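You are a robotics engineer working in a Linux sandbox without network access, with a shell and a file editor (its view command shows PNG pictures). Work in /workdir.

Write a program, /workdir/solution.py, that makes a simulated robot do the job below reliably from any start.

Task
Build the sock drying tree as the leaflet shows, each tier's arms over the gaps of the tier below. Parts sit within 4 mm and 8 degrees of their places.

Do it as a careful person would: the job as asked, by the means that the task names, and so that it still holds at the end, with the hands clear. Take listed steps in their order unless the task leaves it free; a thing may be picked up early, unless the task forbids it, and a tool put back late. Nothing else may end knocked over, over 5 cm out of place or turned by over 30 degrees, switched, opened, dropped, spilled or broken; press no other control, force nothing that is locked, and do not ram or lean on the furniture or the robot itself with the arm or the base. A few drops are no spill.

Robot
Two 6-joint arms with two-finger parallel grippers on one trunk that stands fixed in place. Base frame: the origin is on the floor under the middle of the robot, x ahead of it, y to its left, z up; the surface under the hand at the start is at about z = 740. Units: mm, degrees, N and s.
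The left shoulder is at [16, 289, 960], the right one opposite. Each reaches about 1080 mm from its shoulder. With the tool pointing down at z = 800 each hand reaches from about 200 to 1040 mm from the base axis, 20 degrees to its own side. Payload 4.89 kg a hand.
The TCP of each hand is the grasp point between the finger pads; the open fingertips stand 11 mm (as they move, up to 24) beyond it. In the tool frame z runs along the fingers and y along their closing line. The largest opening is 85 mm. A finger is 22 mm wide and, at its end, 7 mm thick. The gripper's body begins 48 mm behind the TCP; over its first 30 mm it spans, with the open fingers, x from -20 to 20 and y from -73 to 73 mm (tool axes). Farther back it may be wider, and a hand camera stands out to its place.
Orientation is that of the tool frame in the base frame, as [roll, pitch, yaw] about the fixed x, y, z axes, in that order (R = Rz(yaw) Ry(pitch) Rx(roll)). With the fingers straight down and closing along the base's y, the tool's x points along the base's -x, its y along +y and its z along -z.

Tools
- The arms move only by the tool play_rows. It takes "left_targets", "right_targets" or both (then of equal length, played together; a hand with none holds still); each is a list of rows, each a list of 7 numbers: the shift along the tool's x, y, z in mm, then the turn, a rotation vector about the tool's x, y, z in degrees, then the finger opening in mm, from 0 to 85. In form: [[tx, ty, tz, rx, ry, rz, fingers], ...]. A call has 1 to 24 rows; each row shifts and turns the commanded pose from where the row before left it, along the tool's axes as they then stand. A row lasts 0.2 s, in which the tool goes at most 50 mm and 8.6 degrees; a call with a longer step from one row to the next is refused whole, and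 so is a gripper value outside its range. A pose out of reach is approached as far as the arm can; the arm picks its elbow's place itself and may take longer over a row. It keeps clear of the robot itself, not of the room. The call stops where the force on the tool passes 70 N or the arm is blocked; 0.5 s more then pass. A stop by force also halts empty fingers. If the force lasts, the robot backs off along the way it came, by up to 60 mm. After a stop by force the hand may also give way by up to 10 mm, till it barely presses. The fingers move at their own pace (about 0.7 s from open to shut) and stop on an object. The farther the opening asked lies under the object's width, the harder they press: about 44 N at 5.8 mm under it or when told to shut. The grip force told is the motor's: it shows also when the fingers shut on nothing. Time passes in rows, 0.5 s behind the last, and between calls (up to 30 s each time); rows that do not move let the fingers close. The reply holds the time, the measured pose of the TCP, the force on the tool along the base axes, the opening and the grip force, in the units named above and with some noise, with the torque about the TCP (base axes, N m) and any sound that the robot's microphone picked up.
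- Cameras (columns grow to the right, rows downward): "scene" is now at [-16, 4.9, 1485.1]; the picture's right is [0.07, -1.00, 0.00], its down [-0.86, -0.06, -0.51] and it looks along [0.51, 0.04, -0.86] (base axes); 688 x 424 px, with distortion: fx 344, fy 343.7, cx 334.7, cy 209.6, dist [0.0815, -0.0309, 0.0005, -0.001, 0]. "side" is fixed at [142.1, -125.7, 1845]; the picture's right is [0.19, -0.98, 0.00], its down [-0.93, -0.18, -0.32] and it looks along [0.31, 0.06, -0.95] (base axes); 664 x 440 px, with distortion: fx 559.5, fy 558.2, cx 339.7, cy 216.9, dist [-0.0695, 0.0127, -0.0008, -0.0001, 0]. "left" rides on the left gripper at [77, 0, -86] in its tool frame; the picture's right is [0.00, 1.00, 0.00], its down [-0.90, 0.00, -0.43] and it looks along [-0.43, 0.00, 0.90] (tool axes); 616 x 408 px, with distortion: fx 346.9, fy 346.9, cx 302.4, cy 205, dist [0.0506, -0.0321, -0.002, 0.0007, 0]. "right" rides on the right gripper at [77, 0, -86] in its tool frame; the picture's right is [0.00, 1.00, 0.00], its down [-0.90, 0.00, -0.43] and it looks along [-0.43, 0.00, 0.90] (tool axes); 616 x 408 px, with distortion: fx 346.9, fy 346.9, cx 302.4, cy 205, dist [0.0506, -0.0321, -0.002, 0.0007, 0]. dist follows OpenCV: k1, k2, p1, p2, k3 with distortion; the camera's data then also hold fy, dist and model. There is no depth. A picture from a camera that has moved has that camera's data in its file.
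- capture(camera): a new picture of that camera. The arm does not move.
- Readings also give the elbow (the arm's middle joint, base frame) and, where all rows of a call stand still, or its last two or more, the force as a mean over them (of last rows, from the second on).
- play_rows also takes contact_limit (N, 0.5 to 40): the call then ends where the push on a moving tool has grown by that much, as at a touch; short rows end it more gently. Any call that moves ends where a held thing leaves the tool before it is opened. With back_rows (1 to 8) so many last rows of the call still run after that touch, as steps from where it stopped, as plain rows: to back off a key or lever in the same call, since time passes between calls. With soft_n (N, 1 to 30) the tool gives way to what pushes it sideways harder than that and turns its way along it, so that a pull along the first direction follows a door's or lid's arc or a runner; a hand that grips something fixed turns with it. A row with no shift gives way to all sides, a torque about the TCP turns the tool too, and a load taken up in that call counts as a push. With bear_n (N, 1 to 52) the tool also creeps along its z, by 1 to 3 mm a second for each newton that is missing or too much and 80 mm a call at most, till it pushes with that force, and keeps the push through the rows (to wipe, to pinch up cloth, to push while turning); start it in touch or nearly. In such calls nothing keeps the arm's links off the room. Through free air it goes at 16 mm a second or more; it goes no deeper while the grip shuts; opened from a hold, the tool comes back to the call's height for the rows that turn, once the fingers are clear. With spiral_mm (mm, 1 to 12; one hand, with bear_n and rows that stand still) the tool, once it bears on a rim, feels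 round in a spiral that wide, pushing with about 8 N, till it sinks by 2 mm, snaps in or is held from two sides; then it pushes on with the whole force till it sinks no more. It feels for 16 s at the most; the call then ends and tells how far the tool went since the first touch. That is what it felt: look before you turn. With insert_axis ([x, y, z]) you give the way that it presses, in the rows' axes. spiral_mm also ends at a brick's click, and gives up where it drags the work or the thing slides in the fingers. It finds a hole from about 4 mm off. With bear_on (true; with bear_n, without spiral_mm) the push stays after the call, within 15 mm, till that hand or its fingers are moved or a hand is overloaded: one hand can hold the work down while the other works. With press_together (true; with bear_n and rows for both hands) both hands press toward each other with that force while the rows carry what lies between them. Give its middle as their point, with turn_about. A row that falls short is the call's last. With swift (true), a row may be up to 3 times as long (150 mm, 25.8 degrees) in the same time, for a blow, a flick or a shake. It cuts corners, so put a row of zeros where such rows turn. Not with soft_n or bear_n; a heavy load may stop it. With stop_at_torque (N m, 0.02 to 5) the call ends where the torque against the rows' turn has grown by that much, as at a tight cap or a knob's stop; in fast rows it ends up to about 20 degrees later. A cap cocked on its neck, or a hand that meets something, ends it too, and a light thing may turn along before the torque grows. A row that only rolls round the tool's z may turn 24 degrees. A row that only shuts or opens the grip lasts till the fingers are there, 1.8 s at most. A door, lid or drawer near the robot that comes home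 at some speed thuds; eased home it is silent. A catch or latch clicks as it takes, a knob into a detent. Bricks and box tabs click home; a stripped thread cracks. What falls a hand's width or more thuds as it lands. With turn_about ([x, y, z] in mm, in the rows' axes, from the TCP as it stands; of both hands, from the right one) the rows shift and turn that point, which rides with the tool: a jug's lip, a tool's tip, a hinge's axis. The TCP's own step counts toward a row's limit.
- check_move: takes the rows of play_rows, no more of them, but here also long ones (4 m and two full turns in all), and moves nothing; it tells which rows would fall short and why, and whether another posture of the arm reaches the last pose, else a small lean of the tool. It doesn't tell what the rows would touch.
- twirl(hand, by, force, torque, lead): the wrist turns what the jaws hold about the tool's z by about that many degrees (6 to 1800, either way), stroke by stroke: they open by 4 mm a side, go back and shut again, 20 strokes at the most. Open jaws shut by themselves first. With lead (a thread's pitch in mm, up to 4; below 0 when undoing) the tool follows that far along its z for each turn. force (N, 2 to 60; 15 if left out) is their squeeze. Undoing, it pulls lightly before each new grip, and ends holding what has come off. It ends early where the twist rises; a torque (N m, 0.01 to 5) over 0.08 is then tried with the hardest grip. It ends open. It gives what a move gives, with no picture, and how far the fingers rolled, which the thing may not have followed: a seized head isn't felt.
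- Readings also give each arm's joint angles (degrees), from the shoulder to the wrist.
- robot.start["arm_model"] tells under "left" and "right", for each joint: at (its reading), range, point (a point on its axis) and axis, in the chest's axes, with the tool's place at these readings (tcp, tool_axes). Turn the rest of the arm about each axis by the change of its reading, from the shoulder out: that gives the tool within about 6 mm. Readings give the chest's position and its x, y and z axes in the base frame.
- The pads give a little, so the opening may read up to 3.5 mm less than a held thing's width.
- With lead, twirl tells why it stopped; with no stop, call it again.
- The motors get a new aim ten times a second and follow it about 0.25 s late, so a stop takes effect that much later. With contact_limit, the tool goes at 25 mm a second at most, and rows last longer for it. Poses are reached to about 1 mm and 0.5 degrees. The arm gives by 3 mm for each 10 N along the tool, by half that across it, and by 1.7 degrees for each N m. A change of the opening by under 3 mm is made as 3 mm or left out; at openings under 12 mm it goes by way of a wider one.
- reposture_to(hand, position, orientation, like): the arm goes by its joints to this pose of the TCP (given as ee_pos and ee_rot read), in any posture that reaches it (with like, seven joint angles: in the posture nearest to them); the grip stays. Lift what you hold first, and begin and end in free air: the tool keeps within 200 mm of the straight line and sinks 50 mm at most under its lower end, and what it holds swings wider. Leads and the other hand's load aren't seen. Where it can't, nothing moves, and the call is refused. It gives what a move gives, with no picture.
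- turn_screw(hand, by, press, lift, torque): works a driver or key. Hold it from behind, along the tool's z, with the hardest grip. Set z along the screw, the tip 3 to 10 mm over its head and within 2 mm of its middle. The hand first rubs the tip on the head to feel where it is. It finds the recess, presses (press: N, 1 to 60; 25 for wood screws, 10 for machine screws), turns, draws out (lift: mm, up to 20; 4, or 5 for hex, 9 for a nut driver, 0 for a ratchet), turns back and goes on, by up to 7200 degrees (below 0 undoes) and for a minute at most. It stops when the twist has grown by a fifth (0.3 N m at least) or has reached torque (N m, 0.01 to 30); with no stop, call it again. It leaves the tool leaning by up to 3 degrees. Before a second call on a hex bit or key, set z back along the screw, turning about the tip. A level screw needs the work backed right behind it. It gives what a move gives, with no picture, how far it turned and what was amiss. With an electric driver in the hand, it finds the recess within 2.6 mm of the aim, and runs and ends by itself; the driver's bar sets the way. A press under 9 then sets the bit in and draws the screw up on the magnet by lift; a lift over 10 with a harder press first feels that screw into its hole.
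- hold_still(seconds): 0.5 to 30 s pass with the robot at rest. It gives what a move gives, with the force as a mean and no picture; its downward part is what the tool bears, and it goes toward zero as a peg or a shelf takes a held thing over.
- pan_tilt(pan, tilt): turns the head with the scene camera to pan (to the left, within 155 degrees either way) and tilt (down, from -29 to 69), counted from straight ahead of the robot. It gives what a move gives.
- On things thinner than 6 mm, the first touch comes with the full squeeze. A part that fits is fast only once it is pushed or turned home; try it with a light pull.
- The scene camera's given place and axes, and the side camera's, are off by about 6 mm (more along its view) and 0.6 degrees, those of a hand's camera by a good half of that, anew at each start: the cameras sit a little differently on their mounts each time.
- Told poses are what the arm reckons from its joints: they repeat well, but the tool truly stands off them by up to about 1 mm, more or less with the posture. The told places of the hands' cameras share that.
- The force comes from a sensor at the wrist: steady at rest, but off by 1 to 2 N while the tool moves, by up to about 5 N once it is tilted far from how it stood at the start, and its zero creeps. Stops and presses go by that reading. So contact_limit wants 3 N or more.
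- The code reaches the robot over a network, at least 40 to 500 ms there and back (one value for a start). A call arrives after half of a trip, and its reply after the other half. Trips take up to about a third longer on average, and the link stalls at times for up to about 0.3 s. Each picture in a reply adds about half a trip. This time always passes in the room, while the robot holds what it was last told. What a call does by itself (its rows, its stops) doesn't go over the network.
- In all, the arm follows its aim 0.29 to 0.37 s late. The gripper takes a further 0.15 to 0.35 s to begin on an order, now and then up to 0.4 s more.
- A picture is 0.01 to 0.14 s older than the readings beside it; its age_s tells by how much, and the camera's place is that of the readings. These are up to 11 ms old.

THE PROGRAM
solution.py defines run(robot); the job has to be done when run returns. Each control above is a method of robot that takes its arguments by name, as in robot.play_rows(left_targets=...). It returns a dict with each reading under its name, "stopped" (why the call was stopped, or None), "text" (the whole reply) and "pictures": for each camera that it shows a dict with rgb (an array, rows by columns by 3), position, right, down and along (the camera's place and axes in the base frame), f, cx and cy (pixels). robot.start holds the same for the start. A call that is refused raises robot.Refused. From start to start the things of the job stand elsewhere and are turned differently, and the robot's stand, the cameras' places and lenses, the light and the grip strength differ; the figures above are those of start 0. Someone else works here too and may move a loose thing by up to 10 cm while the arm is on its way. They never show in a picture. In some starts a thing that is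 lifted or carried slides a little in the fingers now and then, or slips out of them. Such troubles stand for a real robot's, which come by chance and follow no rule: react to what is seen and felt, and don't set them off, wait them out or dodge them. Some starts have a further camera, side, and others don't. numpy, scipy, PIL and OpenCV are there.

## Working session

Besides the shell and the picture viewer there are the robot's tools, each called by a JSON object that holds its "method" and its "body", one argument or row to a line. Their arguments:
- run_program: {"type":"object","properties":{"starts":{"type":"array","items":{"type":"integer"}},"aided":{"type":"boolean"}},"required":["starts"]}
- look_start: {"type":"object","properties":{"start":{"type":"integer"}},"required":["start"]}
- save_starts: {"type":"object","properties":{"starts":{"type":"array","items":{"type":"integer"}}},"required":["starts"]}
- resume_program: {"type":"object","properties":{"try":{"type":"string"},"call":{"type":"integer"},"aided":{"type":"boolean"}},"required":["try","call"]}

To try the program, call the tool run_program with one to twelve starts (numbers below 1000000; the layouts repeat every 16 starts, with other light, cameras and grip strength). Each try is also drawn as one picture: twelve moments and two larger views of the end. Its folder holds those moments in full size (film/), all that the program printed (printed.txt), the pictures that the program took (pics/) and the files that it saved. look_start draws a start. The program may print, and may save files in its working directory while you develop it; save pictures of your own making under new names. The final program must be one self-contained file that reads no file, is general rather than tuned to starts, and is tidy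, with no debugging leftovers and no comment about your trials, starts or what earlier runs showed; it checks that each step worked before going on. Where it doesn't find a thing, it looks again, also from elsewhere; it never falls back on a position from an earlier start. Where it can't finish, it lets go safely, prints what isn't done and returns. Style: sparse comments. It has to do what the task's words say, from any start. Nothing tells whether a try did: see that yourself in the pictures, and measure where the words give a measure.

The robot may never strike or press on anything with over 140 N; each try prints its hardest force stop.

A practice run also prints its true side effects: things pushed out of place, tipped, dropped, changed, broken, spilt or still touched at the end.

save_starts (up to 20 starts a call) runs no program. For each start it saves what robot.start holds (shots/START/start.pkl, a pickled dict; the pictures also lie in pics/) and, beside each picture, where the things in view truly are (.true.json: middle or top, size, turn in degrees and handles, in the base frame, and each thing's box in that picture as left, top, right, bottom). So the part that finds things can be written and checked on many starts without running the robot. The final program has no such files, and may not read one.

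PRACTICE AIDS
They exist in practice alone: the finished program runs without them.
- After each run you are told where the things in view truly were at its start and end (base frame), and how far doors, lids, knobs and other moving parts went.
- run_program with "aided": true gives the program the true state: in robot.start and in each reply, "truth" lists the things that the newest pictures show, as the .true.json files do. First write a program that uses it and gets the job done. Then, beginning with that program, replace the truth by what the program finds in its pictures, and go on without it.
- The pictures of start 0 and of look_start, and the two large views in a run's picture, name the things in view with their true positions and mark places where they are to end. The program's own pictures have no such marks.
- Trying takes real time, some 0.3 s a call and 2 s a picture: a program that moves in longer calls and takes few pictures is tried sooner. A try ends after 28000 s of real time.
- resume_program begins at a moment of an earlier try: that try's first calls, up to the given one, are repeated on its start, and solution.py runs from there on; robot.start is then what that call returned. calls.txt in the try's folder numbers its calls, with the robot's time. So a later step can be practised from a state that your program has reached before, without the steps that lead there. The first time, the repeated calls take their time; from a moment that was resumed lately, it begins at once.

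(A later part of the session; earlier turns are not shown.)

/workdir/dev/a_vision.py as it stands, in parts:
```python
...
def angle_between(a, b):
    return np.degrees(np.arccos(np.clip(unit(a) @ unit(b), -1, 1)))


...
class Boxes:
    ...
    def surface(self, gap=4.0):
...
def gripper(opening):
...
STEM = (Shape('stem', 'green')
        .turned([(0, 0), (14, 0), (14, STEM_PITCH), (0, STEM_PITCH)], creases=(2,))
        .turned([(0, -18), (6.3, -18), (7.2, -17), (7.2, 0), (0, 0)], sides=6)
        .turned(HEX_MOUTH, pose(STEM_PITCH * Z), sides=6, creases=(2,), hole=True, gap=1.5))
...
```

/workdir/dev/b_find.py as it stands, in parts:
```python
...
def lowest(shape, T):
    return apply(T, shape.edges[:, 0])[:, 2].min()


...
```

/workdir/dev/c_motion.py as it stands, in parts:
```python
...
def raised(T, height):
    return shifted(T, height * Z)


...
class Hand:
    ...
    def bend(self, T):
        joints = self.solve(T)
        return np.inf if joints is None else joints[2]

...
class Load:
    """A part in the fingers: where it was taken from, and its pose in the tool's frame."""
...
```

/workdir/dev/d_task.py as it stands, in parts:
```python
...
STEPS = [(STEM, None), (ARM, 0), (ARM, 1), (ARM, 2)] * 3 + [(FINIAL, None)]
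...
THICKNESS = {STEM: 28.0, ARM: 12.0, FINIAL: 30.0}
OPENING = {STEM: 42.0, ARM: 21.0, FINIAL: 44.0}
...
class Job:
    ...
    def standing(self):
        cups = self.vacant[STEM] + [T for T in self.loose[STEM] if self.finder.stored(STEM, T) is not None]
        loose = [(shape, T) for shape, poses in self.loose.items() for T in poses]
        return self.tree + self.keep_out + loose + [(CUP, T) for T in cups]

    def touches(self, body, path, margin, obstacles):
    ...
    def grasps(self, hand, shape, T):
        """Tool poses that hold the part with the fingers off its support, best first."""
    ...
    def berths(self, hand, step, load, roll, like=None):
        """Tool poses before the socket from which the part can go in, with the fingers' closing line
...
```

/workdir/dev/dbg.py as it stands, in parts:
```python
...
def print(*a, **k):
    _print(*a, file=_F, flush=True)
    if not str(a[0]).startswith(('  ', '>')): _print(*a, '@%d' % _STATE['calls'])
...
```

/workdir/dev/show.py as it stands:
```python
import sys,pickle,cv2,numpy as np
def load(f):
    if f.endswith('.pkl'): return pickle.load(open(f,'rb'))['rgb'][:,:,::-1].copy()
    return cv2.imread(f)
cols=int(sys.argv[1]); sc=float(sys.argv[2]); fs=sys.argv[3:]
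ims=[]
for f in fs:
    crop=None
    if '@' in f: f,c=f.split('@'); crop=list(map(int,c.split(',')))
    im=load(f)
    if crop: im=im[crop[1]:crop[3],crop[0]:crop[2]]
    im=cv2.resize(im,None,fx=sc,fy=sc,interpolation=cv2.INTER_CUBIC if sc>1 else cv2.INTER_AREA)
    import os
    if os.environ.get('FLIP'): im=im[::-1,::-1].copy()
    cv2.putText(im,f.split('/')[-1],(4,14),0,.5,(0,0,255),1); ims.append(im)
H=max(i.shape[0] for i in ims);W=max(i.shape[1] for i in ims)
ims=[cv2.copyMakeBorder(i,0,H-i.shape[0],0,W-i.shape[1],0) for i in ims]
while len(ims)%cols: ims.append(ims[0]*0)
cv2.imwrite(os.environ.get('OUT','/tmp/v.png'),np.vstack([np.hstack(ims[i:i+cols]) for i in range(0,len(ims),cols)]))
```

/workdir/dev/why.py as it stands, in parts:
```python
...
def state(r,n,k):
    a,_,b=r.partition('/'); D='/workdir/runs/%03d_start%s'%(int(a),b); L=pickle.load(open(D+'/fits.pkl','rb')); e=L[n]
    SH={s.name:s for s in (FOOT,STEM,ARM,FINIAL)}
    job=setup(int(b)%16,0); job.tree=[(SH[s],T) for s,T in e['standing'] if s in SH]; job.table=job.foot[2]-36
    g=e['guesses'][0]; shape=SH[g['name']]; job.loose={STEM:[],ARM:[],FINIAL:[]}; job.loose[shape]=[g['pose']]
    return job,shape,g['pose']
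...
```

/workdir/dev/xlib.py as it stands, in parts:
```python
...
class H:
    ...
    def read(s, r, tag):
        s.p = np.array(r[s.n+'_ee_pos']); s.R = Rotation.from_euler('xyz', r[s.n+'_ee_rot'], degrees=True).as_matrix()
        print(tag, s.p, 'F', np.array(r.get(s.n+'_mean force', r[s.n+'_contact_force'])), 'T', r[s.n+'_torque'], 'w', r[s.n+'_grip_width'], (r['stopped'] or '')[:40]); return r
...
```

{"method": "run_program", "body": {
  "starts": [1008,1009,1010,1011,1012,1014,1015,1023],
  "aided": true
}}

```text
start 1008: the program ran to its end; ended at 862 s after 329 calls; force stops 0; side effects: none; picture: runs/029_start1008/film.png
truly, at the start (base frame, mm): drying tree foot middle [413.0, 3.0, 758.0], turned 89.0 degrees; tree stem middle [481.0, 235.0, 784.0], turned -76.0 degrees; wooden arm middle [275.0, -251.0, 762.0], turned 177.0 degrees; wooden arm middle [308.0, -253.0, 762.0], turned -3.0 degrees; wooden arm middle [340.0, -254.0, 762.0], turned -3.0 degrees; tree stem middle [390.0, 327.0, 784.0], turned -36.0 degrees; wooden arm middle [372.0, -256.0, 762.0], turned -3.0 degrees; wooden arm middle [404.0, -257.0, 762.0], turned -3.0 degrees; wooden arm middle [434.0, -259.0, 762.0], turned 177.0 degrees; tree stem middle [298.0, 223.0, 784.0], turned -106.0 degrees; wooden arm middle [467.0, -261.0, 762.0], turned -3.0 degrees; wooden arm middle [499.0, -262.0, 762.0], turned -3.0 degrees; wooden arm middle [530.0, -264.0, 762.0], turned 177.0 degrees; wooden finial middle [278.0, 340.0, 767.0], turned -86.0 degrees; drying tree leaflet middle [768.0, 17.0, 873.0], turned -90.0 degrees; grey dowel tray middle [403.0, -259.0, 751.0], turned -93.0 degrees
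truly, at the end (base frame, mm): drying tree foot middle [413.0, 3.0, 758.0], turned 89.0 degrees; tree stem middle [482.0, 235.0, 784.0], turned -77.0 degrees; wooden arm middle [275.0, -251.0, 762.0], turned 177.0 degrees; wooden arm middle [308.0, -253.0, 762.0], turned -3.0 degrees; wooden arm middle [340.0, -254.0, 762.0], turned -3.0 degrees; tree stem middle [390.0, 327.0, 784.0], turned -36.0 degrees; wooden arm middle [372.0, -256.0, 762.0], turned -3.0 degrees; wooden arm middle [404.0, -257.0, 762.0], turned -3.0 degrees; wooden arm middle [434.0, -259.0, 762.0], turned 177.0 degrees; tree stem middle [375.0, 218.0, 768.0], turned -106.0 degrees; wooden arm middle [467.0, -261.0, 762.0], turned -3.0 degrees; wooden arm middle [499.0, -262.0, 762.0], turned -3.0 degrees; wooden arm middle [530.0, -264.0, 762.0], turned 177.0 degrees; wooden finial middle [278.0, 340.0, 767.0], turned -86.0 degrees; grey dowel tray middle [403.0, -259.0, 751.0], turned -93.0 degrees; grey stem tray middle [387.0, 282.0, 751.0], turned -86.0 degrees
INJ stem 0 ['([375.0, 218.0, 768.0], -106.0, 113)'] @63
Setback: the stem slipped out. @63
Setback: the fingers met something beside the stem. @93
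Setback: the fingers met something beside the stem. @123
Setback: the fingers met something beside the stem. @151
Setback: the fingers met something beside the stem. @179
Setback: the fingers met something beside the stem. @208
Setback: the fingers met something beside the stem. @238
Setback: the fingers met something beside the stem. @268
Setback: the fingers met something beside the stem. @296
Setback: the fingers met something beside the stem. @323
Stopped after too many setbacks. Not fitted: stem, stem, stem, finial. @323
END t=862 calls=327 cpu=463 @327

start 1009: the program ran to its end; ended at 1321 s after 485 calls; force stops 0; side effects: none; picture: runs/029_start1009/film.png
truly, at the start (base frame, mm): drying tree foot middle [344.0, -7.0, 758.0], turned 82.0 degrees; tree stem middle [513.0, 278.0, 784.0], turned -80.0 degrees; wooden arm middle [284.0, -336.0, 762.0], turned -171.0 degrees; wooden arm middle [316.0, -331.0, 762.0], turned 9.0 degrees; wooden arm middle [348.0, -326.0, 762.0], turned 9.0 degrees; tree stem middle [427.0, 375.0, 784.0], turned -40.0 degrees; wooden arm middle [379.0, -321.0, 762.0], turned 9.0 degrees; wooden arm middle [411.0, -316.0, 762.0], turned 9.0 degrees; wooden arm middle [442.0, -311.0, 762.0], turned -171.0 degrees; tree stem middle [329.0, 277.0, 784.0], turned -110.0 degrees; wooden arm middle [474.0, -305.0, 762.0], turned 9.0 degrees; wooden arm middle [506.0, -300.0, 762.0], turned 9.0 degrees; wooden arm middle [536.0, -295.0, 762.0], turned -171.0 degrees; wooden finial middle [316.0, 395.0, 767.0], turned -90.0 degrees; drying tree leaflet middle [788.0, 30.0, 873.0], turned -108.0 degrees; grey dowel tray middle [411.0, -318.0, 751.0], turned -81.0 degrees
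truly, at the end (base frame, mm): drying tree foot middle [344.0, -7.0, 758.0], turned 82.0 degrees; tree stem middle [346.0, 2.0, 857.0], turned 79.0 degrees; wooden arm middle [284.0, -336.0, 762.0], turned -171.0 degrees; wooden arm middle [316.0, -331.0, 762.0], turned 9.0 degrees; wooden arm middle [348.0, -326.0, 762.0], turned 9.0 degrees; tree stem middle [352.0, -4.0, 797.0], turned 19.0 degrees; wooden arm middle [379.0, -321.0, 762.0], turned 9.0 degrees; wooden arm middle [411.0, -316.0, 762.0], turned 9.0 degrees; wooden arm middle [442.0, -311.0, 762.0], turned -171.0 degrees; tree stem middle [278.0, 283.0, 773.0], turned -99.0 degrees; wooden arm middle [474.0, -305.0, 762.0], turned 9.0 degrees; wooden arm middle [506.0, -300.0, 762.0], turned 9.0 degrees; wooden arm middle [536.0, -295.0, 762.0], turned -171.0 degrees; wooden finial middle [316.0, 395.0, 767.0], turned -90.0 degrees; grey stem tray middle [421.0, 331.0, 751.0], turned -90.0 degrees; grey dowel tray middle [411.0, -318.0, 751.0], turned -81.0 degrees
INJ stem 0 ['([281.0, 284.0, 768.0], -79.0, 111)'] @62
Setback: the stem slipped out. @62
Setback: the stem needs another grip. @119
Setback: the stem is out of reach. @138
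Setback: the stem is out of reach. @156
Setback: the stem is out of reach. @173
Setback: the stem is out of reach. @190
Setback: the stem is out of reach. @208
INJ stem 1 ['([278.0, 283.0, 773.0], -99.0, 118)', '([457.0, 253.0, 762.0], -61.0, 66)'] @270
Setback: the stem slipped out. @270
Setback: the stem is out of reach. @323
Setback: the stem is out of reach. @340
Setback: the stem is out of reach. @358
Setback: the stem is out of reach. @376
Setback: the stem is out of reach. @393
Setback: the stem is out of reach. @410
Setback: the stem is out of reach. @428
Setback: the stem is out of reach. @445
Setback: the stem is out of reach. @462
Setback: the stem is out of reach. @479
Stopped after too many setbacks. Not fitted: stem, finial. @479
END t=1321 calls=481 cpu=707 @481

start 1010: the program ran to its end; ended at 6801 s after 1399 calls; force stops 0; side effects: none; picture: runs/029_start1010/film.png
truly, at the start (base frame, mm): drying tree foot middle [536.0, -4.0, 758.0], turned -146.0 degrees; tree stem middle [610.0, 242.0, 784.0], turned -77.0 degrees; wooden arm middle [377.0, -323.0, 762.0], turned -173.0 degrees; wooden arm middle [410.0, -319.0, 762.0], turned 7.0 degrees; wooden arm middle [441.0, -315.0, 762.0], turned 7.0 degrees; tree stem middle [520.0, 335.0, 784.0], turned -37.0 degrees; wooden arm middle [473.0, -311.0, 762.0], turned 7.0 degrees; wooden arm middle [505.0, -307.0, 762.0], turned 7.0 degrees; wooden arm middle [536.0, -303.0, 762.0], turned -173.0 degrees; tree stem middle [426.0, 232.0, 784.0], turned -107.0 degrees; wooden arm middle [568.0, -299.0, 762.0], turned 7.0 degrees; wooden arm middle [600.0, -295.0, 762.0], turned 7.0 degrees; wooden arm middle [631.0, -292.0, 762.0], turned -173.0 degrees; wooden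 finial middle [407.0, 348.0, 767.0], turned -87.0 degrees; grey dowel tray middle [505.0, -309.0, 751.0], turned -83.0 degrees; drying tree leaflet middle [854.0, 56.0, 873.0], turned -109.0 degrees
truly, at the end (base frame, mm): drying tree foot middle [536.0, -4.0, 758.0], turned -146.0 degrees; tree stem middle [529.0, -1.0, 917.0], turned 154.0 degrees; wooden arm middle [377.0, -323.0, 762.0], turned -173.0 degrees; wooden arm middle [410.0, -319.0, 762.0], turned 7.0 degrees; wooden arm middle [441.0, -315.0, 762.0], turned 7.0 degrees; tree stem middle [543.0, -8.0, 857.0], turned -26.0 degrees; wooden arm middle [473.0, -311.0, 762.0], turned 7.0 degrees; wooden arm middle [505.0, -307.0, 762.0], turned 7.0 degrees; wooden arm middle [536.0, -303.0, 762.0], turned -173.0 degrees; tree stem middle [529.0, -1.0, 797.0], turned 154.0 degrees; wooden arm middle [568.0, -299.0, 762.0], turned 7.0 degrees; wooden arm middle [600.0, -295.0, 762.0], turned 7.0 degrees; wooden arm middle [631.0, -292.0, 762.0], turned -173.0 degrees; wooden finial middle [409.0, 272.0, 759.0], turned 122.0 degrees; grey dowel tray middle [505.0, -309.0, 751.0], turned -83.0 degrees; grey stem tray middle [514.0, 290.0, 751.0], turned -86.0 degrees
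INJ stem 0 ['([409.0, 298.0, 780.0], 101.0, 113)'] @61
Setback: the stem slipped out. @61
INJ stem 1 [] @127
Setback: the stem slipped out. @127
INJ stem 2 ['([627.0, 326.0, 780.0], 59.0, 113)'] @178
Setback: the stem slipped out. @178
INJ finial 3 ['([409.0, 272.0, 759.0], 122.0, 87)'] @245
Setback: the finial slipped out. @245
Setback: no finial is to be seen within reach. @373
Setback: no finial is to be seen within reach. @496
Setback: no finial is to be seen within reach. @627
Setback: no finial is to be seen within reach. @751
Setback: no finial is to be seen within reach. @878
Setback: no finial is to be seen within reach. @1012
Setback: no finial is to be seen within reach. @1138
Setback: no finial is to be seen within reach. @1261
Setback: no finial is to be seen within reach. @1389
Stopped after too many setbacks. Not fitted: finial. @1389
END t=6801 calls=1391 cpu=5418 @1391

start 1011: the program ran to its end; ended at 1676 s after 632 calls; force stops 0; side effects: none; picture: runs/029_start1011/film.png
truly, at the start (base frame, mm): drying tree foot middle [439.0, 4.0, 758.0], turned -13.0 degrees; tree stem middle [532.0, 284.0, 784.0], turned -80.0 degrees; wooden arm middle [334.0, -248.0, 762.0], turned -180.0 degrees; wooden arm middle [367.0, -248.0, 762.0], turned 0.0 degrees; wooden arm middle [399.0, -248.0, 762.0], turned 0.0 degrees; tree stem middle [447.0, 381.0, 784.0], turned -40.0 degrees; wooden arm middle [431.0, -248.0, 762.0], turned 0.0 degrees; wooden arm middle [463.0, -248.0, 762.0], turned 0.0 degrees; wooden arm middle [494.0, -248.0, 762.0], turned -180.0 degrees; tree stem middle [348.0, 284.0, 784.0], turned -110.0 degrees; wooden arm middle [527.0, -248.0, 762.0], turned 0.0 degrees; wooden arm middle [559.0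, -248.0, 762.0], turned 0.0 degrees; wooden arm middle [590.0, -248.0, 762.0], turned -180.0 degrees; wooden finial middle [335.0, 402.0, 767.0], turned -90.0 degrees; grey dowel tray middle [462.0, -250.0, 751.0], turned -90.0 degrees; grey stem tray middle [440.0, 337.0, 751.0], turned -90.0 degrees
truly, at the end (base frame, mm): drying tree foot middle [439.0, 4.0, 758.0], turned -13.0 degrees; tree stem middle [431.0, 6.0, 917.0], turned 166.0 degrees; wooden arm middle [334.0, -248.0, 762.0], turned -180.0 degrees; wooden arm middle [367.0, -248.0, 762.0], turned 0.0 degrees; wooden arm middle [399.0, -248.0, 762.0], turned 0.0 degrees; tree stem middle [437.0, 12.0, 857.0], turned 106.0 degrees; wooden arm middle [431.0, -248.0, 762.0], turned 0.0 degrees; wooden arm middle [463.0, -248.0, 762.0], turned 0.0 degrees; wooden arm middle [494.0, -248.0, 762.0], turned -180.0 degrees; tree stem middle [431.0, 7.0, 797.0], turned 166.0 degrees; wooden arm middle [527.0, -248.0, 762.0], turned 0.0 degrees; wooden arm middle [559.0, -248.0, 762.0], turned 0.0 degrees; wooden arm middle [590.0, -248.0, 762.0], turned -180.0 degrees; wooden finial middle [439.0, 4.0, 966.0], turned -20.0 degrees; grey stem tray middle [441.0, 338.0, 751.0], turned -90.0 degrees; grey dowel tray middle [462.0, -250.0, 751.0], turned -90.0 degrees
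INJ stem 0 ['([339.0, 335.0, 779.0], 100.0, 90)'] @62
Setback: the stem slipped out. @62
INJ stem 1 ['([401.0, 341.0, 762.0], -51.0, 66)'] @128
Setback: the stem slipped out. @128
INJ stem 2 ['([524.0, 295.0, 803.0], -79.0, 4)'] @186
Setback: the stem slipped out. @186
Setback: no stem is to be seen within reach. @274
Setback: no stem is to be seen within reach. @353
Setback: no stem is to be seen within reach. @432
Setback: no stem is to be seen within reach. @518
INJ finial 3 ['([321.0, 333.0, 759.0], 60.0, 87)'] @578
Setback: the finial slipped out. @578
The tree is built. @620
END t=1676 calls=624 cpu=985 @624

start 1012: the program ran to its end; ended at 6375 s after 1367 calls; force stops 0; side effects: none; picture: runs/029_start1012/film.png
truly, at the start (base frame, mm): drying tree foot middle [526.0, -23.0, 758.0], turned -20.0 degrees; tree stem middle [596.0, 223.0, 784.0], turned -86.0 degrees; wooden arm middle [375.0, -314.0, 762.0], turned -176.0 degrees; wooden arm middle [408.0, -312.0, 762.0], turned 4.0 degrees; wooden arm middle [440.0, -310.0, 762.0], turned 4.0 degrees; tree stem middle [520.0, 328.0, 784.0], turned -46.0 degrees; wooden arm middle [472.0, -308.0, 762.0], turned 4.0 degrees; wooden arm middle [504.0, -306.0, 762.0], turned 4.0 degrees; wooden arm middle [535.0, -304.0, 762.0], turned -176.0 degrees; tree stem middle [412.0, 241.0, 784.0], turned -116.0 degrees; wooden arm middle [568.0, -302.0, 762.0], turned 4.0 degrees; wooden arm middle [600.0, -300.0, 762.0], turned 4.0 degrees; wooden arm middle [631.0, -298.0, 762.0], turned -176.0 degrees; wooden finial middle [411.0, 359.0, 767.0], turned -96.0 degrees; drying tree leaflet middle [884.0, -68.0, 873.0], turned -105.0 degrees; grey dowel tray middle [503.0, -308.0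, 751.0], turned -86.0 degrees
truly, at the end (base frame, mm): drying tree foot middle [526.0, -23.0, 758.0], turned -20.0 degrees; tree stem middle [528.0, -30.0, 917.0], turned -80.0 degrees; wooden arm middle [375.0, -314.0, 762.0], turned -176.0 degrees; wooden arm middle [408.0, -312.0, 762.0], turned 4.0 degrees; wooden arm middle [440.0, -310.0, 762.0], turned 4.0 degrees; tree stem middle [525.0, -14.0, 857.0], turned 100.0 degrees; wooden arm middle [472.0, -308.0, 762.0], turned 4.0 degrees; wooden arm middle [504.0, -306.0, 762.0], turned 4.0 degrees; wooden arm middle [535.0, -304.0, 762.0], turned -176.0 degrees; tree stem middle [533.0, -17.0, 797.0], turned 40.0 degrees; wooden arm middle [568.0, -302.0, 762.0], turned 4.0 degrees; wooden arm middle [600.0, -300.0, 762.0], turned 4.0 degrees; wooden arm middle [631.0, -298.0, 762.0], turned -176.0 degrees; wooden finial middle [358.0, 423.0, 759.0], turned -166.0 degrees; grey dowel tray middle [503.0, -308.0, 751.0], turned -86.0 degrees; grey stem tray middle [510.0, 284.0, 751.0], turned -96.0 degrees
INJ stem 0 ['([344.0, 283.0, 763.0], -168.0, 84)'] @61
Setback: the stem slipped out. @61
INJ stem 1 ['([494.0, 270.0, 768.0], -11.0, 113)'] @127
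Setback: the stem slipped out. @127
INJ stem 2 [] @179
Setback: the stem slipped out. @179
INJ finial 3 ['([358.0, 423.0, 759.0], -166.0, 49)'] @244
Setback: the finial slipped out. @244
Setback: no finial is to be seen within reach. @368
Setback: no finial is to be seen within reach. @487
Setback: no finial is to be seen within reach. @611
Setback: no finial is to be seen within reach. @731
Setback: no finial is to be seen within reach. @861
Setback: no finial is to be seen within reach. @986
Setback: no finial is to be seen within reach. @1103
Setback: no finial is to be seen within reach. @1226
Setback: no finial is to be seen within reach. @1357
Stopped after too many setbacks. Not fitted: finial. @1357
END t=6375 calls=1359 cpu=4057 @1359

start 1014: the program ran to its end; ended at 1272 s after 546 calls; force stops 0; side effects: none; picture: runs/029_start1014/film.png
truly, at the start (base frame, mm): drying tree foot middle [447.0, 66.0, 758.0], turned 109.0 degrees; tree stem middle [528.0, 363.0, 784.0], turned -78.0 degrees; wooden arm middle [337.0, -256.0, 762.0], turned -176.0 degrees; wooden arm middle [370.0, -253.0, 762.0], turned 4.0 degrees; wooden arm middle [402.0, -251.0, 762.0], turned 4.0 degrees; tree stem middle [439.0, 458.0, 784.0], turned -38.0 degrees; wooden arm middle [434.0, -248.0, 762.0], turned 4.0 degrees; wooden arm middle [466.0, -246.0, 762.0], turned 4.0 degrees; wooden arm middle [497.0, -243.0, 762.0], turned -176.0 degrees; tree stem middle [343.0, 356.0, 784.0], turned -108.0 degrees; wooden arm middle [530.0, -241.0, 762.0], turned 4.0 degrees; wooden arm middle [562.0, -238.0, 762.0], turned 4.0 degrees; wooden arm middle [592.0, -236.0, 762.0], turned -176.0 degrees; wooden finial middle [327.0, 474.0, 767.0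], turned -88.0 degrees; grey dowel tray middle [465.0, -248.0, 751.0], turned -86.0 degrees; drying tree leaflet middle [822.0, 56.0, 873.0], turned -90.0 degrees
truly, at the end (base frame, mm): drying tree foot middle [447.0, 66.0, 758.0], turned 109.0 degrees; tree stem middle [452.0, 72.0, 857.0], turned 48.0 degrees; wooden arm middle [337.0, -256.0, 762.0], turned -176.0 degrees; wooden arm middle [370.0, -253.0, 762.0], turned 4.0 degrees; wooden arm middle [402.0, -251.0, 762.0], turned 4.0 degrees; tree stem middle [455.0, 64.0, 797.0], turned -12.0 degrees; wooden arm middle [434.0, -248.0, 762.0], turned 4.0 degrees; wooden arm middle [466.0, -246.0, 762.0], turned 4.0 degrees; wooden arm middle [497.0, -243.0, 762.0], turned -176.0 degrees; tree stem middle [441.0, 60.0, 917.0], turned -132.0 degrees; wooden arm middle [530.0, -241.0, 762.0], turned 4.0 degrees; wooden arm middle [562.0, -238.0, 762.0], turned 4.0 degrees; wooden arm middle [592.0, -236.0, 762.0], turned -176.0 degrees; wooden finial middle [447.0, 66.0, 966.0], turned -152.0 degrees; grey dowel tray middle [465.0, -248.0, 751.0], turned -86.0 degrees; grey stem tray middle [434.0, 413.0, 751.0], turned -88.0 degrees
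INJ stem 0 ['([353.0, 363.0, 791.0], -100.0, 19)'] @62
Setback: the stem slipped out. @62
INJ stem 1 ['([352.0, 363.0, 791.0], -100.0, 18)', '([527.0, 305.0, 768.0], 14.0, 112)'] @131
Setback: the stem slipped out. @131
Setback: no stem is to be seen within reach. @245
Setback: no stem is to be seen within reach. @325
INJ stem 2 ['([358.0, 370.0, 793.0], -97.0, 34)'] @353
Setback: the stem slipped out. @353
Setback: no stem is to be seen within reach. @439
INJ finial 3 [] @488
Setback: the finial slipped out. @488
The tree is built. @533
END t=1272 calls=538 cpu=619 @538

start 1015: the program ran to its end; ended at 2027 s after 920 calls; force stops 0; side effects: tree stem on the floor; picture: runs/029_start1015/film.png
truly, at the start (base frame, mm): drying tree foot middle [482.0, 46.0, 758.0], turned -94.0 degrees; tree stem middle [560.0, 310.0, 784.0], turned -73.0 degrees; wooden arm middle [333.0, -251.0, 762.0], turned -170.0 degrees; wooden arm middle [366.0, -245.0, 762.0], turned 10.0 degrees; wooden arm middle [397.0, -239.0, 762.0], turned 10.0 degrees; tree stem middle [463.0, 396.0, 784.0], turned -33.0 degrees; wooden arm middle [429.0, -234.0, 762.0], turned 10.0 degrees; wooden arm middle [460.0, -228.0, 762.0], turned 10.0 degrees; wooden arm middle [491.0, -222.0, 762.0], turned -170.0 degrees; tree stem middle [377.0, 287.0, 784.0], turned -103.0 degrees; wooden arm middle [523.0, -216.0, 762.0], turned 10.0 degrees; wooden arm middle [555.0, -211.0, 762.0], turned 10.0 degrees; wooden arm middle [585.0, -205.0, 762.0], turned -170.0 degrees; wooden finial middle [350.0, 403.0, 767.0], turned -83.0 degrees; drying tree leaflet middle [819.0, -20.0, 873.0], turned -100.0 degrees; grey stem tray middle [463.0, 351.0, 751.0], turned -83.0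 degrees
truly, at the end (base frame, mm): drying tree foot middle [482.0, 46.0, 758.0], turned -94.0 degrees; tree stem middle [474.0, 43.0, 857.0], turned -155.0 degrees; wooden arm middle [333.0, -251.0, 762.0], turned -170.0 degrees; wooden arm middle [366.0, -245.0, 762.0], turned 10.0 degrees; wooden arm middle [397.0, -239.0, 762.0], turned 10.0 degrees; tree stem middle [481.0, 38.0, 797.0], turned -95.0 degrees; wooden arm middle [429.0, -234.0, 762.0], turned 10.0 degrees; wooden arm middle [460.0, -228.0, 762.0], turned 10.0 degrees; wooden arm middle [491.0, -222.0, 762.0], turned -170.0 degrees; tree stem middle [-461.0, 333.0, 30.0], turned 91.0 degrees; wooden arm middle [523.0, -216.0, 762.0], turned 10.0 degrees; wooden arm middle [555.0, -211.0, 762.0], turned 10.0 degrees; wooden arm middle [585.0, -205.0, 762.0], turned -170.0 degrees; wooden finial middle [350.0, 403.0, 767.0], turned -83.0 degrees; grey stem tray middle [463.0, 351.0, 751.0], turned -83.0 degrees; grey dowel tray middle [460.0, -230.0, 751.0], turned -80.0 degrees
INJ stem 0 ['([338.0, 292.0, 766.0], -83.0, 90)'] @61
Setback: the stem slipped out. @61
Setback: the stem needs another grip. @126
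Setback: the stem needs another grip. @160
INJ stem 1 ['([296.0, 337.0, 763.0], -140.0, 84)'] @226
Setback: the stem slipped out. @226
Setback: the stem needs another grip. @270
Setback: the stem needs another grip. @303
INJ stem 2 ['([300.0, 362.0, 763.0], -151.0, 81)'] @376
Setback: the stem slipped out. @376
Setback: the stem needs another grip. @413
Setback: the stem needs another grip. @450
Setback: the stem needs another grip. @487
Setback: the stem needs another grip. @523
Setback: no stem is to be seen within reach. @604
Setback: no stem is to be seen within reach. @678
Setback: no stem is to be seen within reach. @754
Setback: no stem is to be seen within reach. @830
Setback: no stem is to be seen within reach. @912
Stopped after too many setbacks. Not fitted: stem, finial. @912
END t=2027 calls=914 cpu=898 @914

start 1023: the program ran to its end; ended at 890 s after 341 calls; force stops 4, the hardest at 91 N; side effects: none; picture: runs/029_start1023/film.png
truly, at the start (base frame, mm): drying tree foot middle [603.0, 46.0, 758.0], turned -49.0 degrees; tree stem middle [752.0, 320.0, 784.0], turned -76.0 degrees; wooden arm middle [529.0, -288.0, 762.0], turned -177.0 degrees; wooden arm middle [562.0, -286.0, 762.0], turned 3.0 degrees; wooden arm middle [594.0, -285.0, 762.0], turned 3.0 degrees; tree stem middle [659.0, 411.0, 784.0], turned -36.0 degrees; wooden arm middle [626.0, -283.0, 762.0], turned 3.0 degrees; wooden arm middle [658.0, -281.0, 762.0], turned 3.0 degrees; wooden arm middle [689.0, -280.0, 762.0], turned -177.0 degrees; tree stem middle [568.0, 306.0, 784.0], turned -106.0 degrees; wooden arm middle [722.0, -278.0, 762.0], turned 3.0 degrees; wooden arm middle [754.0, -276.0, 762.0], turned 3.0 degrees; wooden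 arm middle [784.0, -275.0, 762.0], turned -177.0 degrees; wooden finial middle [547.0, 422.0, 767.0], turned -86.0 degrees; grey dowel tray middle [657.0, -283.0, 751.0], turned -87.0 degrees; grey stem tray middle [657.0, 365.0, 751.0], turned -86.0 degrees
truly, at the end (base frame, mm): drying tree foot middle [603.0, 46.0, 758.0], turned -49.0 degrees; tree stem middle [755.0, 322.0, 784.0], turned -76.0 degrees; wooden arm middle [529.0, -288.0, 762.0], turned -177.0 degrees; wooden arm middle [562.0, -286.0, 762.0], turned 3.0 degrees; wooden arm middle [594.0, -285.0, 762.0], turned 3.0 degrees; tree stem middle [665.0, 415.0, 784.0], turned -33.0 degrees; wooden arm middle [626.0, -283.0, 762.0], turned 3.0 degrees; wooden arm middle [658.0, -281.0, 762.0], turned 3.0 degrees; wooden arm middle [689.0, -280.0, 762.0], turned -177.0 degrees; tree stem middle [595.0, 383.0, 780.0], turned 73.0 degrees; wooden arm middle [722.0, -278.0, 762.0], turned 3.0 degrees; wooden arm middle [754.0, -276.0, 762.0], turned 3.0 degrees; wooden arm middle [784.0, -275.0, 762.0], turned -177.0 degrees; wooden finial middle [551.0, 426.0, 767.0], turned -86.0 degrees; grey dowel tray middle [657.0, -283.0, 751.0], turned -87.0 degrees; grey stem tray middle [660.0, 369.0, 751.0], turned -86.0 degrees
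INJ stem 0 ['([592.0, 380.0, 780.0], 73.0, 113)'] @63
Setback: the stem slipped out. @63
Setback: the fingers met something beside the stem. @95
Setback: the fingers met something beside the stem. @126
Setback: the left hand was stopped: stopped in row 2 (left hand): the force on the tool passed its limit at 74 N (the readings are from after the stop); the commanded pose is now the measured one. @157
Setback: the left hand was stopped: stopped in row 2 (left hand): the force on the tool passed its limit at 90 N (the readings are from after the stop); the commanded pose is now the measured one. @186
Setback: the fingers met something beside the stem. @215
Setback: the left hand was stopped: stopped in row 2 (left hand): the force on the tool passed its limit at 90 N (the readings are from after the stop); the commanded pose is now the measured one. @244
Setback: the fingers met something beside the stem. @275
Setback: the left hand was stopped: stopped in row 2 (left hand): the force on the tool passed its limit at 91 N (the readings are from after the stop); the commanded pose is now the measured one. @304
Setback: the fingers met something beside the stem. @335
Stopped after too many setbacks. Not fitted: stem, stem, stem, finial. @335
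END t=890 calls=339 cpu=471 @339
```

```bash
cd /workdir/dev
for s in 1008 1023; do echo == $s; awk '/^> pick/{c++} c==2||c==4' ../runs/029_start$s/log.txt | grep -A7 "^> pick" | grep -v extra | cut -c1-140; done
```

```text
== 1008
> pick left stem . . t=206 call=89 cpu=75
   fit#222 fit stem 0.63/253 [357.4, 225.9, 782.1] d[1.1, -0.2, 0.1, 0.2, 0.1, 0.0] 
   fit#223 fit stem 0.64/253 [357.4, 225.9, 782.1] d[1.1, -0.2, 0.1, 0.2, 0.1, 0.0] 
   play l 2  [412.7 223.1 818.8] e [0.2 0.2 0.1] 0.4 F [-1.6 -2.7  3.5] w 42.0 
   play l 15 {'contact_limit': 8} [412.5 223.1 806.9] e [-0.   0.1 36.2] 0.5 F [-2.2 -2.9  4.8] w 42.0 stopped in row 5 (left hand): the for
   play l 5  [412.7 223.2 857.4] e [0.2 0.  0.5] 0.2 F [-1.6 -2.7  2.7] w 42.0 
  !! pick the fingers met something beside the stem
--
> pick left stem . . t=369 call=147 cpu=178
   fit#530 fit stem 0.68/273 [357.1, 225.9, 781.5] d[0.5, 0.2, 0.7, 0.3, 0.0, 0.0] 
   fit#531 fit stem 0.68/273 [357.1, 225.9, 781.5] d[0.5, 0.2, 0.7, 0.3, 0.0, 0.0] 
   play l 2  [410.  222.4 820.4] e [-0.2 -0.5 -0.2] 0.4 F [-2.  -2.   2.4] w 41.6 
   play l 15 {'contact_limit': 8} [411.1 222.5 789.4] e [ 0.9 -0.7 16.8] 0.6 F [-2.8 -1.9  3.7] w 41.6 stopped in row 12 (left hand): the fo
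   play l 5  [410.5 222.6 839. ] e [-0.6  0.7 -0.4] 0.2 F [-1.9 -1.9  2. ] w 41.6 
  !! pick the fingers met something beside the stem
== 1023
> pick left stem . . t=203 call=91 cpu=93
   fit#268 fit stem 0.72/248 [585.3, 357.5, 780.9] d[0.4, -0.4, 0.0, 0.2, 0.1, 0.2] 
   fit#269 fit stem 0.71/248 [585.3, 357.5, 780.9] d[0.4, -0.4, 0.0, 0.2, 0.1, 0.2] 
   play l 2  [601.2 409.8 818.9] e [-0.3 -0.6  0.6] 0.6 F [0.2 0.6 2.6] w 42.0 
   play l 15 {'contact_limit': 8} [601.2 410.  818.7] e [-0.1 -0.4 48.4] 0.7 F [-0.5  0.9  3.7] w 42.0 stopped in row 3 (left hand): the for
   play l 5  [602.1 409.8 868.4] e [ 1.4 -0.3 -0.3] 0.5 F [ 1.   2.1 -0.2] w 42.0 
  !! pick the fingers met something beside the stem
--
> pick left stem . . t=375 call=154 cpu=184
   fit#550 fit stem 0.69/234 [585.5, 357.7, 781.1] d[0.4, -0.3, 0.3, 0.2, 0.0, 0.2] 
   fit#551 fit stem 0.69/234 [585.5, 357.7, 781.0] d[0.4, -0.3, 0.3, 0.2, 0.0, 0.2] 
   play l 2  [609.7 407.1 827.3] e [-0.2 -0.5  9.6] 1.8 F [-7.8 -2.9 39.8] w 41.2 
   play l 2  [610.3 407.9 827.1] e [0.4 0.3 9.4] 3.1 F [-2.1 -0.3 10.3] w 42.0 stopped in row 2 (left hand): the force on the tool passed it
  !! pick the left hand was stopped: stopped in row 2 (left hand): the force on the tool passed its limit at 74 N (the readings are from aft
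  !! add the left hand was stopped: stopped in row 2 (left hand): the force on the tool passed its limit at 74 N (the readings are from afte
```

```bash
cd /workdir/dev; ls ../runs/029_start1023 ../runs/029_start1023/film | head -30; python3 show.py 2 0.9 ../runs/029_start1015/pics/$(ls ../runs/029_start1015/pics | grep scene.png | sed -n 2p) ../runs/029_start1009/pics/$(ls ../runs/029_start1009/pics | grep scene.png | sed -n 4p)
```

```text
../runs/029_start1023:
calls.txt
film
film.png
fits.pkl
log.txt
pics
printed.txt
solution.py

../runs/029_start1023/film:
00_0s.png
01_42s.png
02_76s.png
03_121s.png
04_158s.png
05_287s.png
06_392s.png
07_557s.png
08_608s.png
09_691s.png
10_777s.png
11_890s.png
```

View /tmp/v.png

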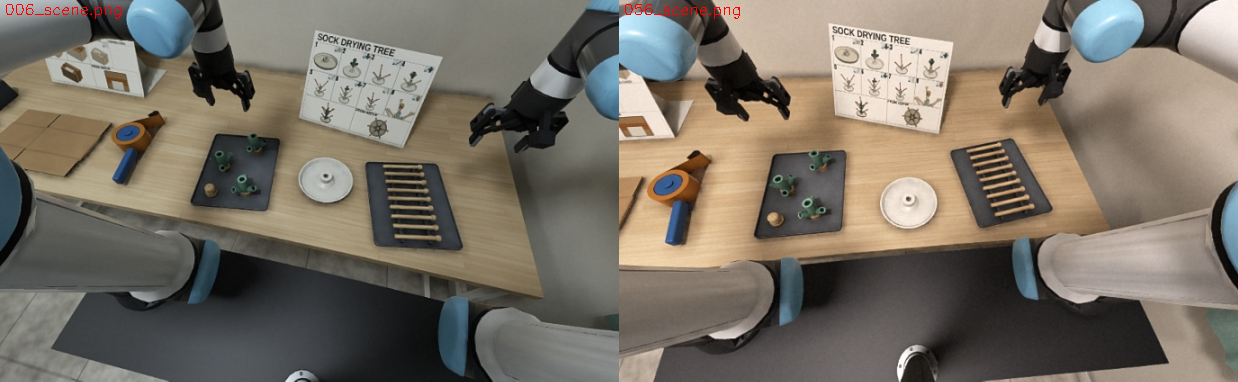

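```bash
cd /workdir/dev; for s in 1008 1023; do echo == $s; awk '/^> pick/{c++} c<2' ../runs/029_start$s/log.txt | grep "^> insp\|^> find \|^> pick\|fit \(stem\|finial\) 0.[5-9]" | cut -c1-80; done; python3 show.py 2 0.55 ../runs/029_start1023/film/06*.png ../runs/029_start1008/film/05*.png
```

```text
== 1008
> find stem/. t=75 call=45 cpu=17
> inspect stem . t=75 call=46 cpu=17
   fit#79 fit stem 0.77/677 [477.7, 242.1, 764.8] d[-4.8, 4.1, 4.8, 7.1, -1.3, 1
   fit#85 fit stem 0.79/677 [382.0, 330.7, 764.6] d[-1.6, -0.2, 1.4, 6.9, 5.2, 2
   fit#87 fit stem 0.74/630 [298.3, 230.0, 764.2] d[0.2, -0.5, 0.4, 0.1, -1.3, 1
   fit#89 fit stem 0.75/630 [298.3, 230.0, 764.2] d[0.3, -0.5, 0.3, -0.9, 1.9, -
   fit#91 fit stem 0.75/629 [298.4, 230.0, 764.2] d[0.3, -0.5, 0.3, -1.8, 5.2, -
   fit#93 fit stem 0.74/630 [298.1, 230.0, 764.2] d[0.1, -0.6, 0.3, 1.1, -4.6, 4
> pick left stem . . t=113 call=56 cpu=36
   fit#106 fit stem 0.79/368 [298.2, 230.8, 764.0] d[-0.2, 0.6, 0.2, -0.0, 0.0, 
   fit#107 fit stem 0.79/368 [298.2, 230.8, 764.0] d[-0.2, 0.6, 0.2, -0.0, 0.0, 
> find stem/. t=148 call=75 cpu=39
> inspect stem . t=153 call=78 cpu=39
   fit#115 fit finial 0.73/186 [275.9, 339.1, 758.5] d[12.0, 12.3, -6.8, 0.2, 0.
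   fit#177 fit finial 0.73/186 [276.3, 339.6, 758.0] d[-5.2, -5.7, 3.3, -0.0, -0
   fit#201 fit stem 0.79/469 [476.6, 242.2, 765.2] d[5.6, 2.5, -3.9, 9.2, 0.1, 9
   fit#210 fit stem 0.74/493 [356.3, 226.1, 781.9] d[1.8, 0.4, 5.0, 0.0, -0.6, 1
   fit#211 fit stem 0.73/493 [356.3, 226.1, 781.8] d[1.8, 0.4, 5.0, 0.0, -0.6, 1
== 1023
> find stem/. t=76 call=44 cpu=17
> inspect stem . t=76 call=45 cpu=17
   fit#79 fit stem 0.86/665 [749.2, 327.8, 765.0] d[-5.9, 2.8, 6.5, 7.7, -1.7, 1
   fit#85 fit stem 0.85/675 [652.8, 415.1, 764.4] d[-1.5, -0.1, 1.9, 7.0, 4.7, 2
   fit#87 fit stem 0.86/628 [570.4, 313.7, 763.9] d[-1.1, -1.4, 0.6, 0.3, -2.0, 
> pick left stem . . t=106 call=56 cpu=26
   fit#88 fit stem 0.86/325 [570.1, 313.3, 763.8] d[-0.5, -0.4, 0.7, -0.0, -0.1,
   fit#89 fit stem 0.86/325 [570.1, 313.3, 763.8] d[-0.5, -0.4, 0.7, -0.0, -0.1,
> find stem/. t=143 call=77 cpu=28
> inspect stem . t=148 call=80 cpu=28
   fit#97 fit finial 0.82/204 [546.8, 422.0, 757.7] d[1.1, 6.5, -3.3, 0.3, -0.2,
   fit#206 fit stem 0.78/503 [584.7, 358.0, 781.0] d[0.5, 1.3, 6.1, 3.7, -1.2, 2
   fit#207 fit stem 0.78/503 [584.7, 358.0, 781.0] d[0.5, 1.3, 6.1, 3.7, -1.2, 2
   fit#215 fit stem 0.57/419 [654.1, 415.8, 762.4] d[-9.8, 1.9, 4.7, -3.1, -2.2,
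   fit#231 fit stem 0.51/476 [748.5, 324.8, 765.3] d[11.4, 5.9, -9.4, 6.5, 0.9, 
```

```bash
cd /workdir/dev; for s in 1010 1012; do echo == $s; awk '/INJ finial/{c=1} c' ../runs/029_start$s/log.txt | awk '/^Setback: no/{exit} 1' | grep "^> insp\|fit finial 0.[5-9]" | cut -c1-70 | head -12; done; echo; awk '/needs another/{c=1} c' ../runs/029_start1009/log.txt | grep "^> insp\|check\|fit stem 0.[6-9]\|^Setb" | cut -c1-260 | head -12; echo;  grep "^> pick\|^> lay\|Setb\|fit stem 0.[6-9].* d.-\?0\.[0-9], " ../runs/029_start1015/log.txt | awk '/^> pick/{getline; print $0}' | cut -c1-70
```

```text
== 1010
> inspect finial . t=574 call=260 cpu=229
   fit#705 fit finial 0.88/171 [416.9, 276.6, 758.2] d[-8.9, -6.5, 3.9
> inspect finial . t=582 call=266 cpu=268
   fit#817 fit finial 0.89/172 [417.0, 276.7, 757.8] d[-5.9, -1.7, 2.8
> inspect finial . t=622 call=272 cpu=309
   fit#909 fit finial 0.77/131 [417.1, 277.0, 757.9] d[-11.7, -8.0, 0.
> inspect finial . t=661 call=278 cpu=344
> inspect finial . t=703 call=286 cpu=385
> inspect finial . t=742 call=292 cpu=421
> inspect finial . t=783 call=298 cpu=457
> inspect finial . t=824 call=304 cpu=494
   fit#1501 fit finial 0.88/165 [417.6, 277.3, 756.9] d[-7.4, -6.6, 5.
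== 1012
> inspect finial . t=688 call=259 cpu=287
   fit#935 fit finial 0.53/188 [363.9, 421.2, 748.2] d[1.6, -1.3, -10.
> inspect finial . t=698 call=265 cpu=321
> inspect finial . t=740 call=271 cpu=354
> inspect finial . t=784 call=279 cpu=385
> inspect finial . t=825 call=285 cpu=412
> inspect finial . t=864 call=291 cpu=438
> inspect finial . t=902 call=297 cpu=461
   fit#1623 fit finial 0.50/66 [510.8, 314.6, 758.2] d[-0.6, 8.7, 0.6,
   fit#1627 fit finial 0.55/90 [514.9, 341.4, 758.5] d[2.7, 5.1, 1.7, 
   fit#1651 fit finial 0.51/94 [583.2, 232.3, 753.9] d[5.2, -4.9, -0.9
   fit#1653 fit finial 0.52/101 [590.5, 235.6, 768.1] d[-10.5, 1.0, -0

Setback: the stem needs another grip.
> inspect stem . t=246 call=132 cpu=83
   fit#341 fit stem 0.81/381 [419.5, 380.5, 765.3] d[-0.8, -1.3, 4.1, -6.3, -3.0, -6.8] 
   fit#354 fit stem 0.60/500 [297.8, 284.6, 784.7] d[0.9, 1.6, 7.4, -0.9, 2.2, -2.7] 
   fit#355 fit stem 0.82/500 [296.8, 284.6, 786.4] d[0.6, 1.6, 9.4, -0.8, 2.2, -2.8] 
Setback: the stem is out of reach.
> inspect stem . t=305 call=150 cpu=130
   fit#475 fit stem 0.81/495 [296.8, 284.5, 786.4] d[0.6, 2.2, 9.4, -1.9, 0.8, -3.2] 
   fit#483 fit stem 0.83/303 [419.4, 380.3, 765.5] d[5.1, 3.9, -3.5, -5.8, -3.7, -6.9] 
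Setback: the stem is out of reach.
> inspect stem . t=362 call=167 cpu=174
   fit#603 fit stem 0.81/521 [297.1, 284.4, 786.2] d[1.9, -0.3, 9.5, 1.1, 13.5, -4.0] 

   fit#88 fit stem 0.82/368 [379.1, 296.3, 763.6] d[-0.1, -0.1, 0.5, 0
   fit#246 fit stem 0.72/247 [357.8, 302.0, 771.0] d[-0.5, -0.3, 0.1, 
   fit#384 fit stem 0.63/257 [323.7, 295.4, 764.2] d[-0.5, -0.5, 0.4, 
   fit#772 fit stem 0.81/326 [456.5, 400.7, 763.7] d[-0.4, -1.1, 0.6, 
   fit#781 fit stem 0.83/368 [557.3, 318.6, 764.0] d[-0.1, -0.1, 0.9, 
   fit#1046 fit stem 0.65/266 [315.9, 326.8, 765.9] d[-0.6, -0.2, 0.2,
   fit#1181 fit stem 0.74/243 [311.9, 324.4, 765.9] d[-0.3, 0.3, 0.4, 
   fit#1442 fit stem 0.83/327 [548.1, 323.4, 782.1] d[-0.4, -0.5, 0.4,
   fit#1464 fit stem 0.66/268 [310.7, 323.2, 766.1] d[-0.5, -0.2, 0.1,
   fit#1589 fit stem 0.64/256 [318.1, 349.1, 765.0] d[-0.5, -0.2, -0.3
   fit#1732 fit stem 0.63/218 [312.8, 387.9, 766.2] d[0.8, -0.9, -0.7,
   fit#1867 fit stem 0.80/221 [292.8, 403.2, 765.2] d[-0.3, 0.4, 0.8, 
   fit#1992 fit stem 0.69/176 [289.3, 447.9, 762.0] d[0.7, -0.3, 0.5, 
```

```bash
cd /workdir/dev; python3 - <<'EOF'
exec(open('why.py').read().rsplit("if __name__",1)[0])
import collections
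for r,n,k in (('029/1010',817,12),('029/1009',355,0),('029/1015',1589,8)):
    job,shape,T=state(r,n,0); step=STEPS[k]; body=gripper(OPENING[shape]).surface(3)
    print(r,'foot',job.foot,'part',T[:3,3],T[:3,2].round(2).tolist(),'lowest %.1f'%lowest(shape,T),len(job.tree))
    for hand in job.hands:
        out=[]
        for g in job.grasps(hand,shape,T)[:400]:
            if abs(g[2,1])>.05 and shape is STEM: continue
            load=Load(shape,T,g,THICKNESS[shape]); b=max(hand.bend(P) for P in (g,raised(g,60),raised(g,120),raised(g,180)))
            out.append('%d%s/b%d%s%s'%(round(angle_between(-g[:3,2],T[:3,2])),'f' if g[2,0]<0 else '',min(b,999),'' if not job.touches(body,[g,raised(g,20)],.5,job.standing()) else 'X','' if next(job.berths(hand,step,load,16),None) is None else '+'))
        print('  ',hand.name,' '.join(out[:24]))
EOF
S=300 C=4 H=45 python3 rev.py 029/1012 935; cp /tmp/v.png /tmp/a.png; S=300 C=4 H=45 python3 rev.py 029/1010 817; python3 -c "
import cv2,numpy as np
cv2.imwrite('/tmp/v.png',np.hstack([cv2.imread('/tmp/a.png')[:,:600],cv2.imread('/tmp/v.png')[:,:600]]))"
```

```text
029/1010 foot [536.   -5.8 777.1] part [417.  276.7 757.8] [-0.81, -0.57, 0.09] lowest 743.9 4
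   left 35/b151+ 47/b151+ 35f/b151+ 60/b150+ 47f/b151+ 72/b148+ 60f/b150+ 35/b154+ 35/b148+ 72f/b148+ 47/b155+ 47/b147+ 60/b145+ 60/b155+ 35f/b154+ 35f/b148+ 100f/b137 72/b153+ 72/b142+ 47f/b155+ 47f/b147+ 60f/b145+ 60f/b155+ 100/b137
   right 35/b101+ 47/b97+ 35f/b101+ 60/b91+ 47f/b97+ 72/b84+ 60f/b91+ 35/b999+ 35/b103+ 72f/b84+ 47/b95+ 47/b100+ 60/b95+ 60/b88+ 35f/b99+ 35f/b103+ 100f/b56 72/b80+ 72/b88+ 47f/b95+ 47f/b100+ 60f/b95+ 60f/b88+ 100/b56
029/1009 foot [343.5  -6.2 776.4] part [296.8 284.6 786.4] [-0.83, 0.28, -0.48] lowest 745.0 1
   left 72/b999+ 72f/b999+ 72/b999X+ 100/b999 72f/b999X+ 100f/b999 100/b999X 125f/b160 100f/b999X 125/b160 125f/b158X 125/b158X
   right 72/b70+ 72f/b70+ 72/b71X+ 100/b76 72f/b71X+ 100f/b76 100/b76X 125f/b78 100f/b76X 125/b78 125f/b78X 125/b78X
029/1015 foot [481.9  46.2 777.1] part [318.1 349.1 765. ] [-0.57, 0.81, 0.15] lowest 740.8 3
   left 35/b999+ 47/b999+ 35f/b999+ 60/b999+ 35/b999X+ 47f/b999+ 47/b999X+ 72/b999+ 35f/b999X+ 60f/b999+ 60/b999X+ 47f/b999X+ 72f/b999+ 72/b999X+ 100f/b155 60f/b999X+ 72f/b999X+ 100/b155 100f/b153X 125f/b141 100/b153X 125/b141 125f/b139X 125/b139X
   right 35/b999+ 47/b999+ 35f/b999+ 60/b999+ 35/b999X+ 47f/b999+ 47/b999X+ 72/b43+ 35f/b999X+ 60f/b999+ 60/b999X+ 47f/b999X+ 72f/b43+ 72/b45X+ 100f/b66 60f/b999X+ 72f/b45X+ 100/b66 100f/b68X 125f/b78 100/b68X 125/b78 125f/b79X 125/b79X
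```

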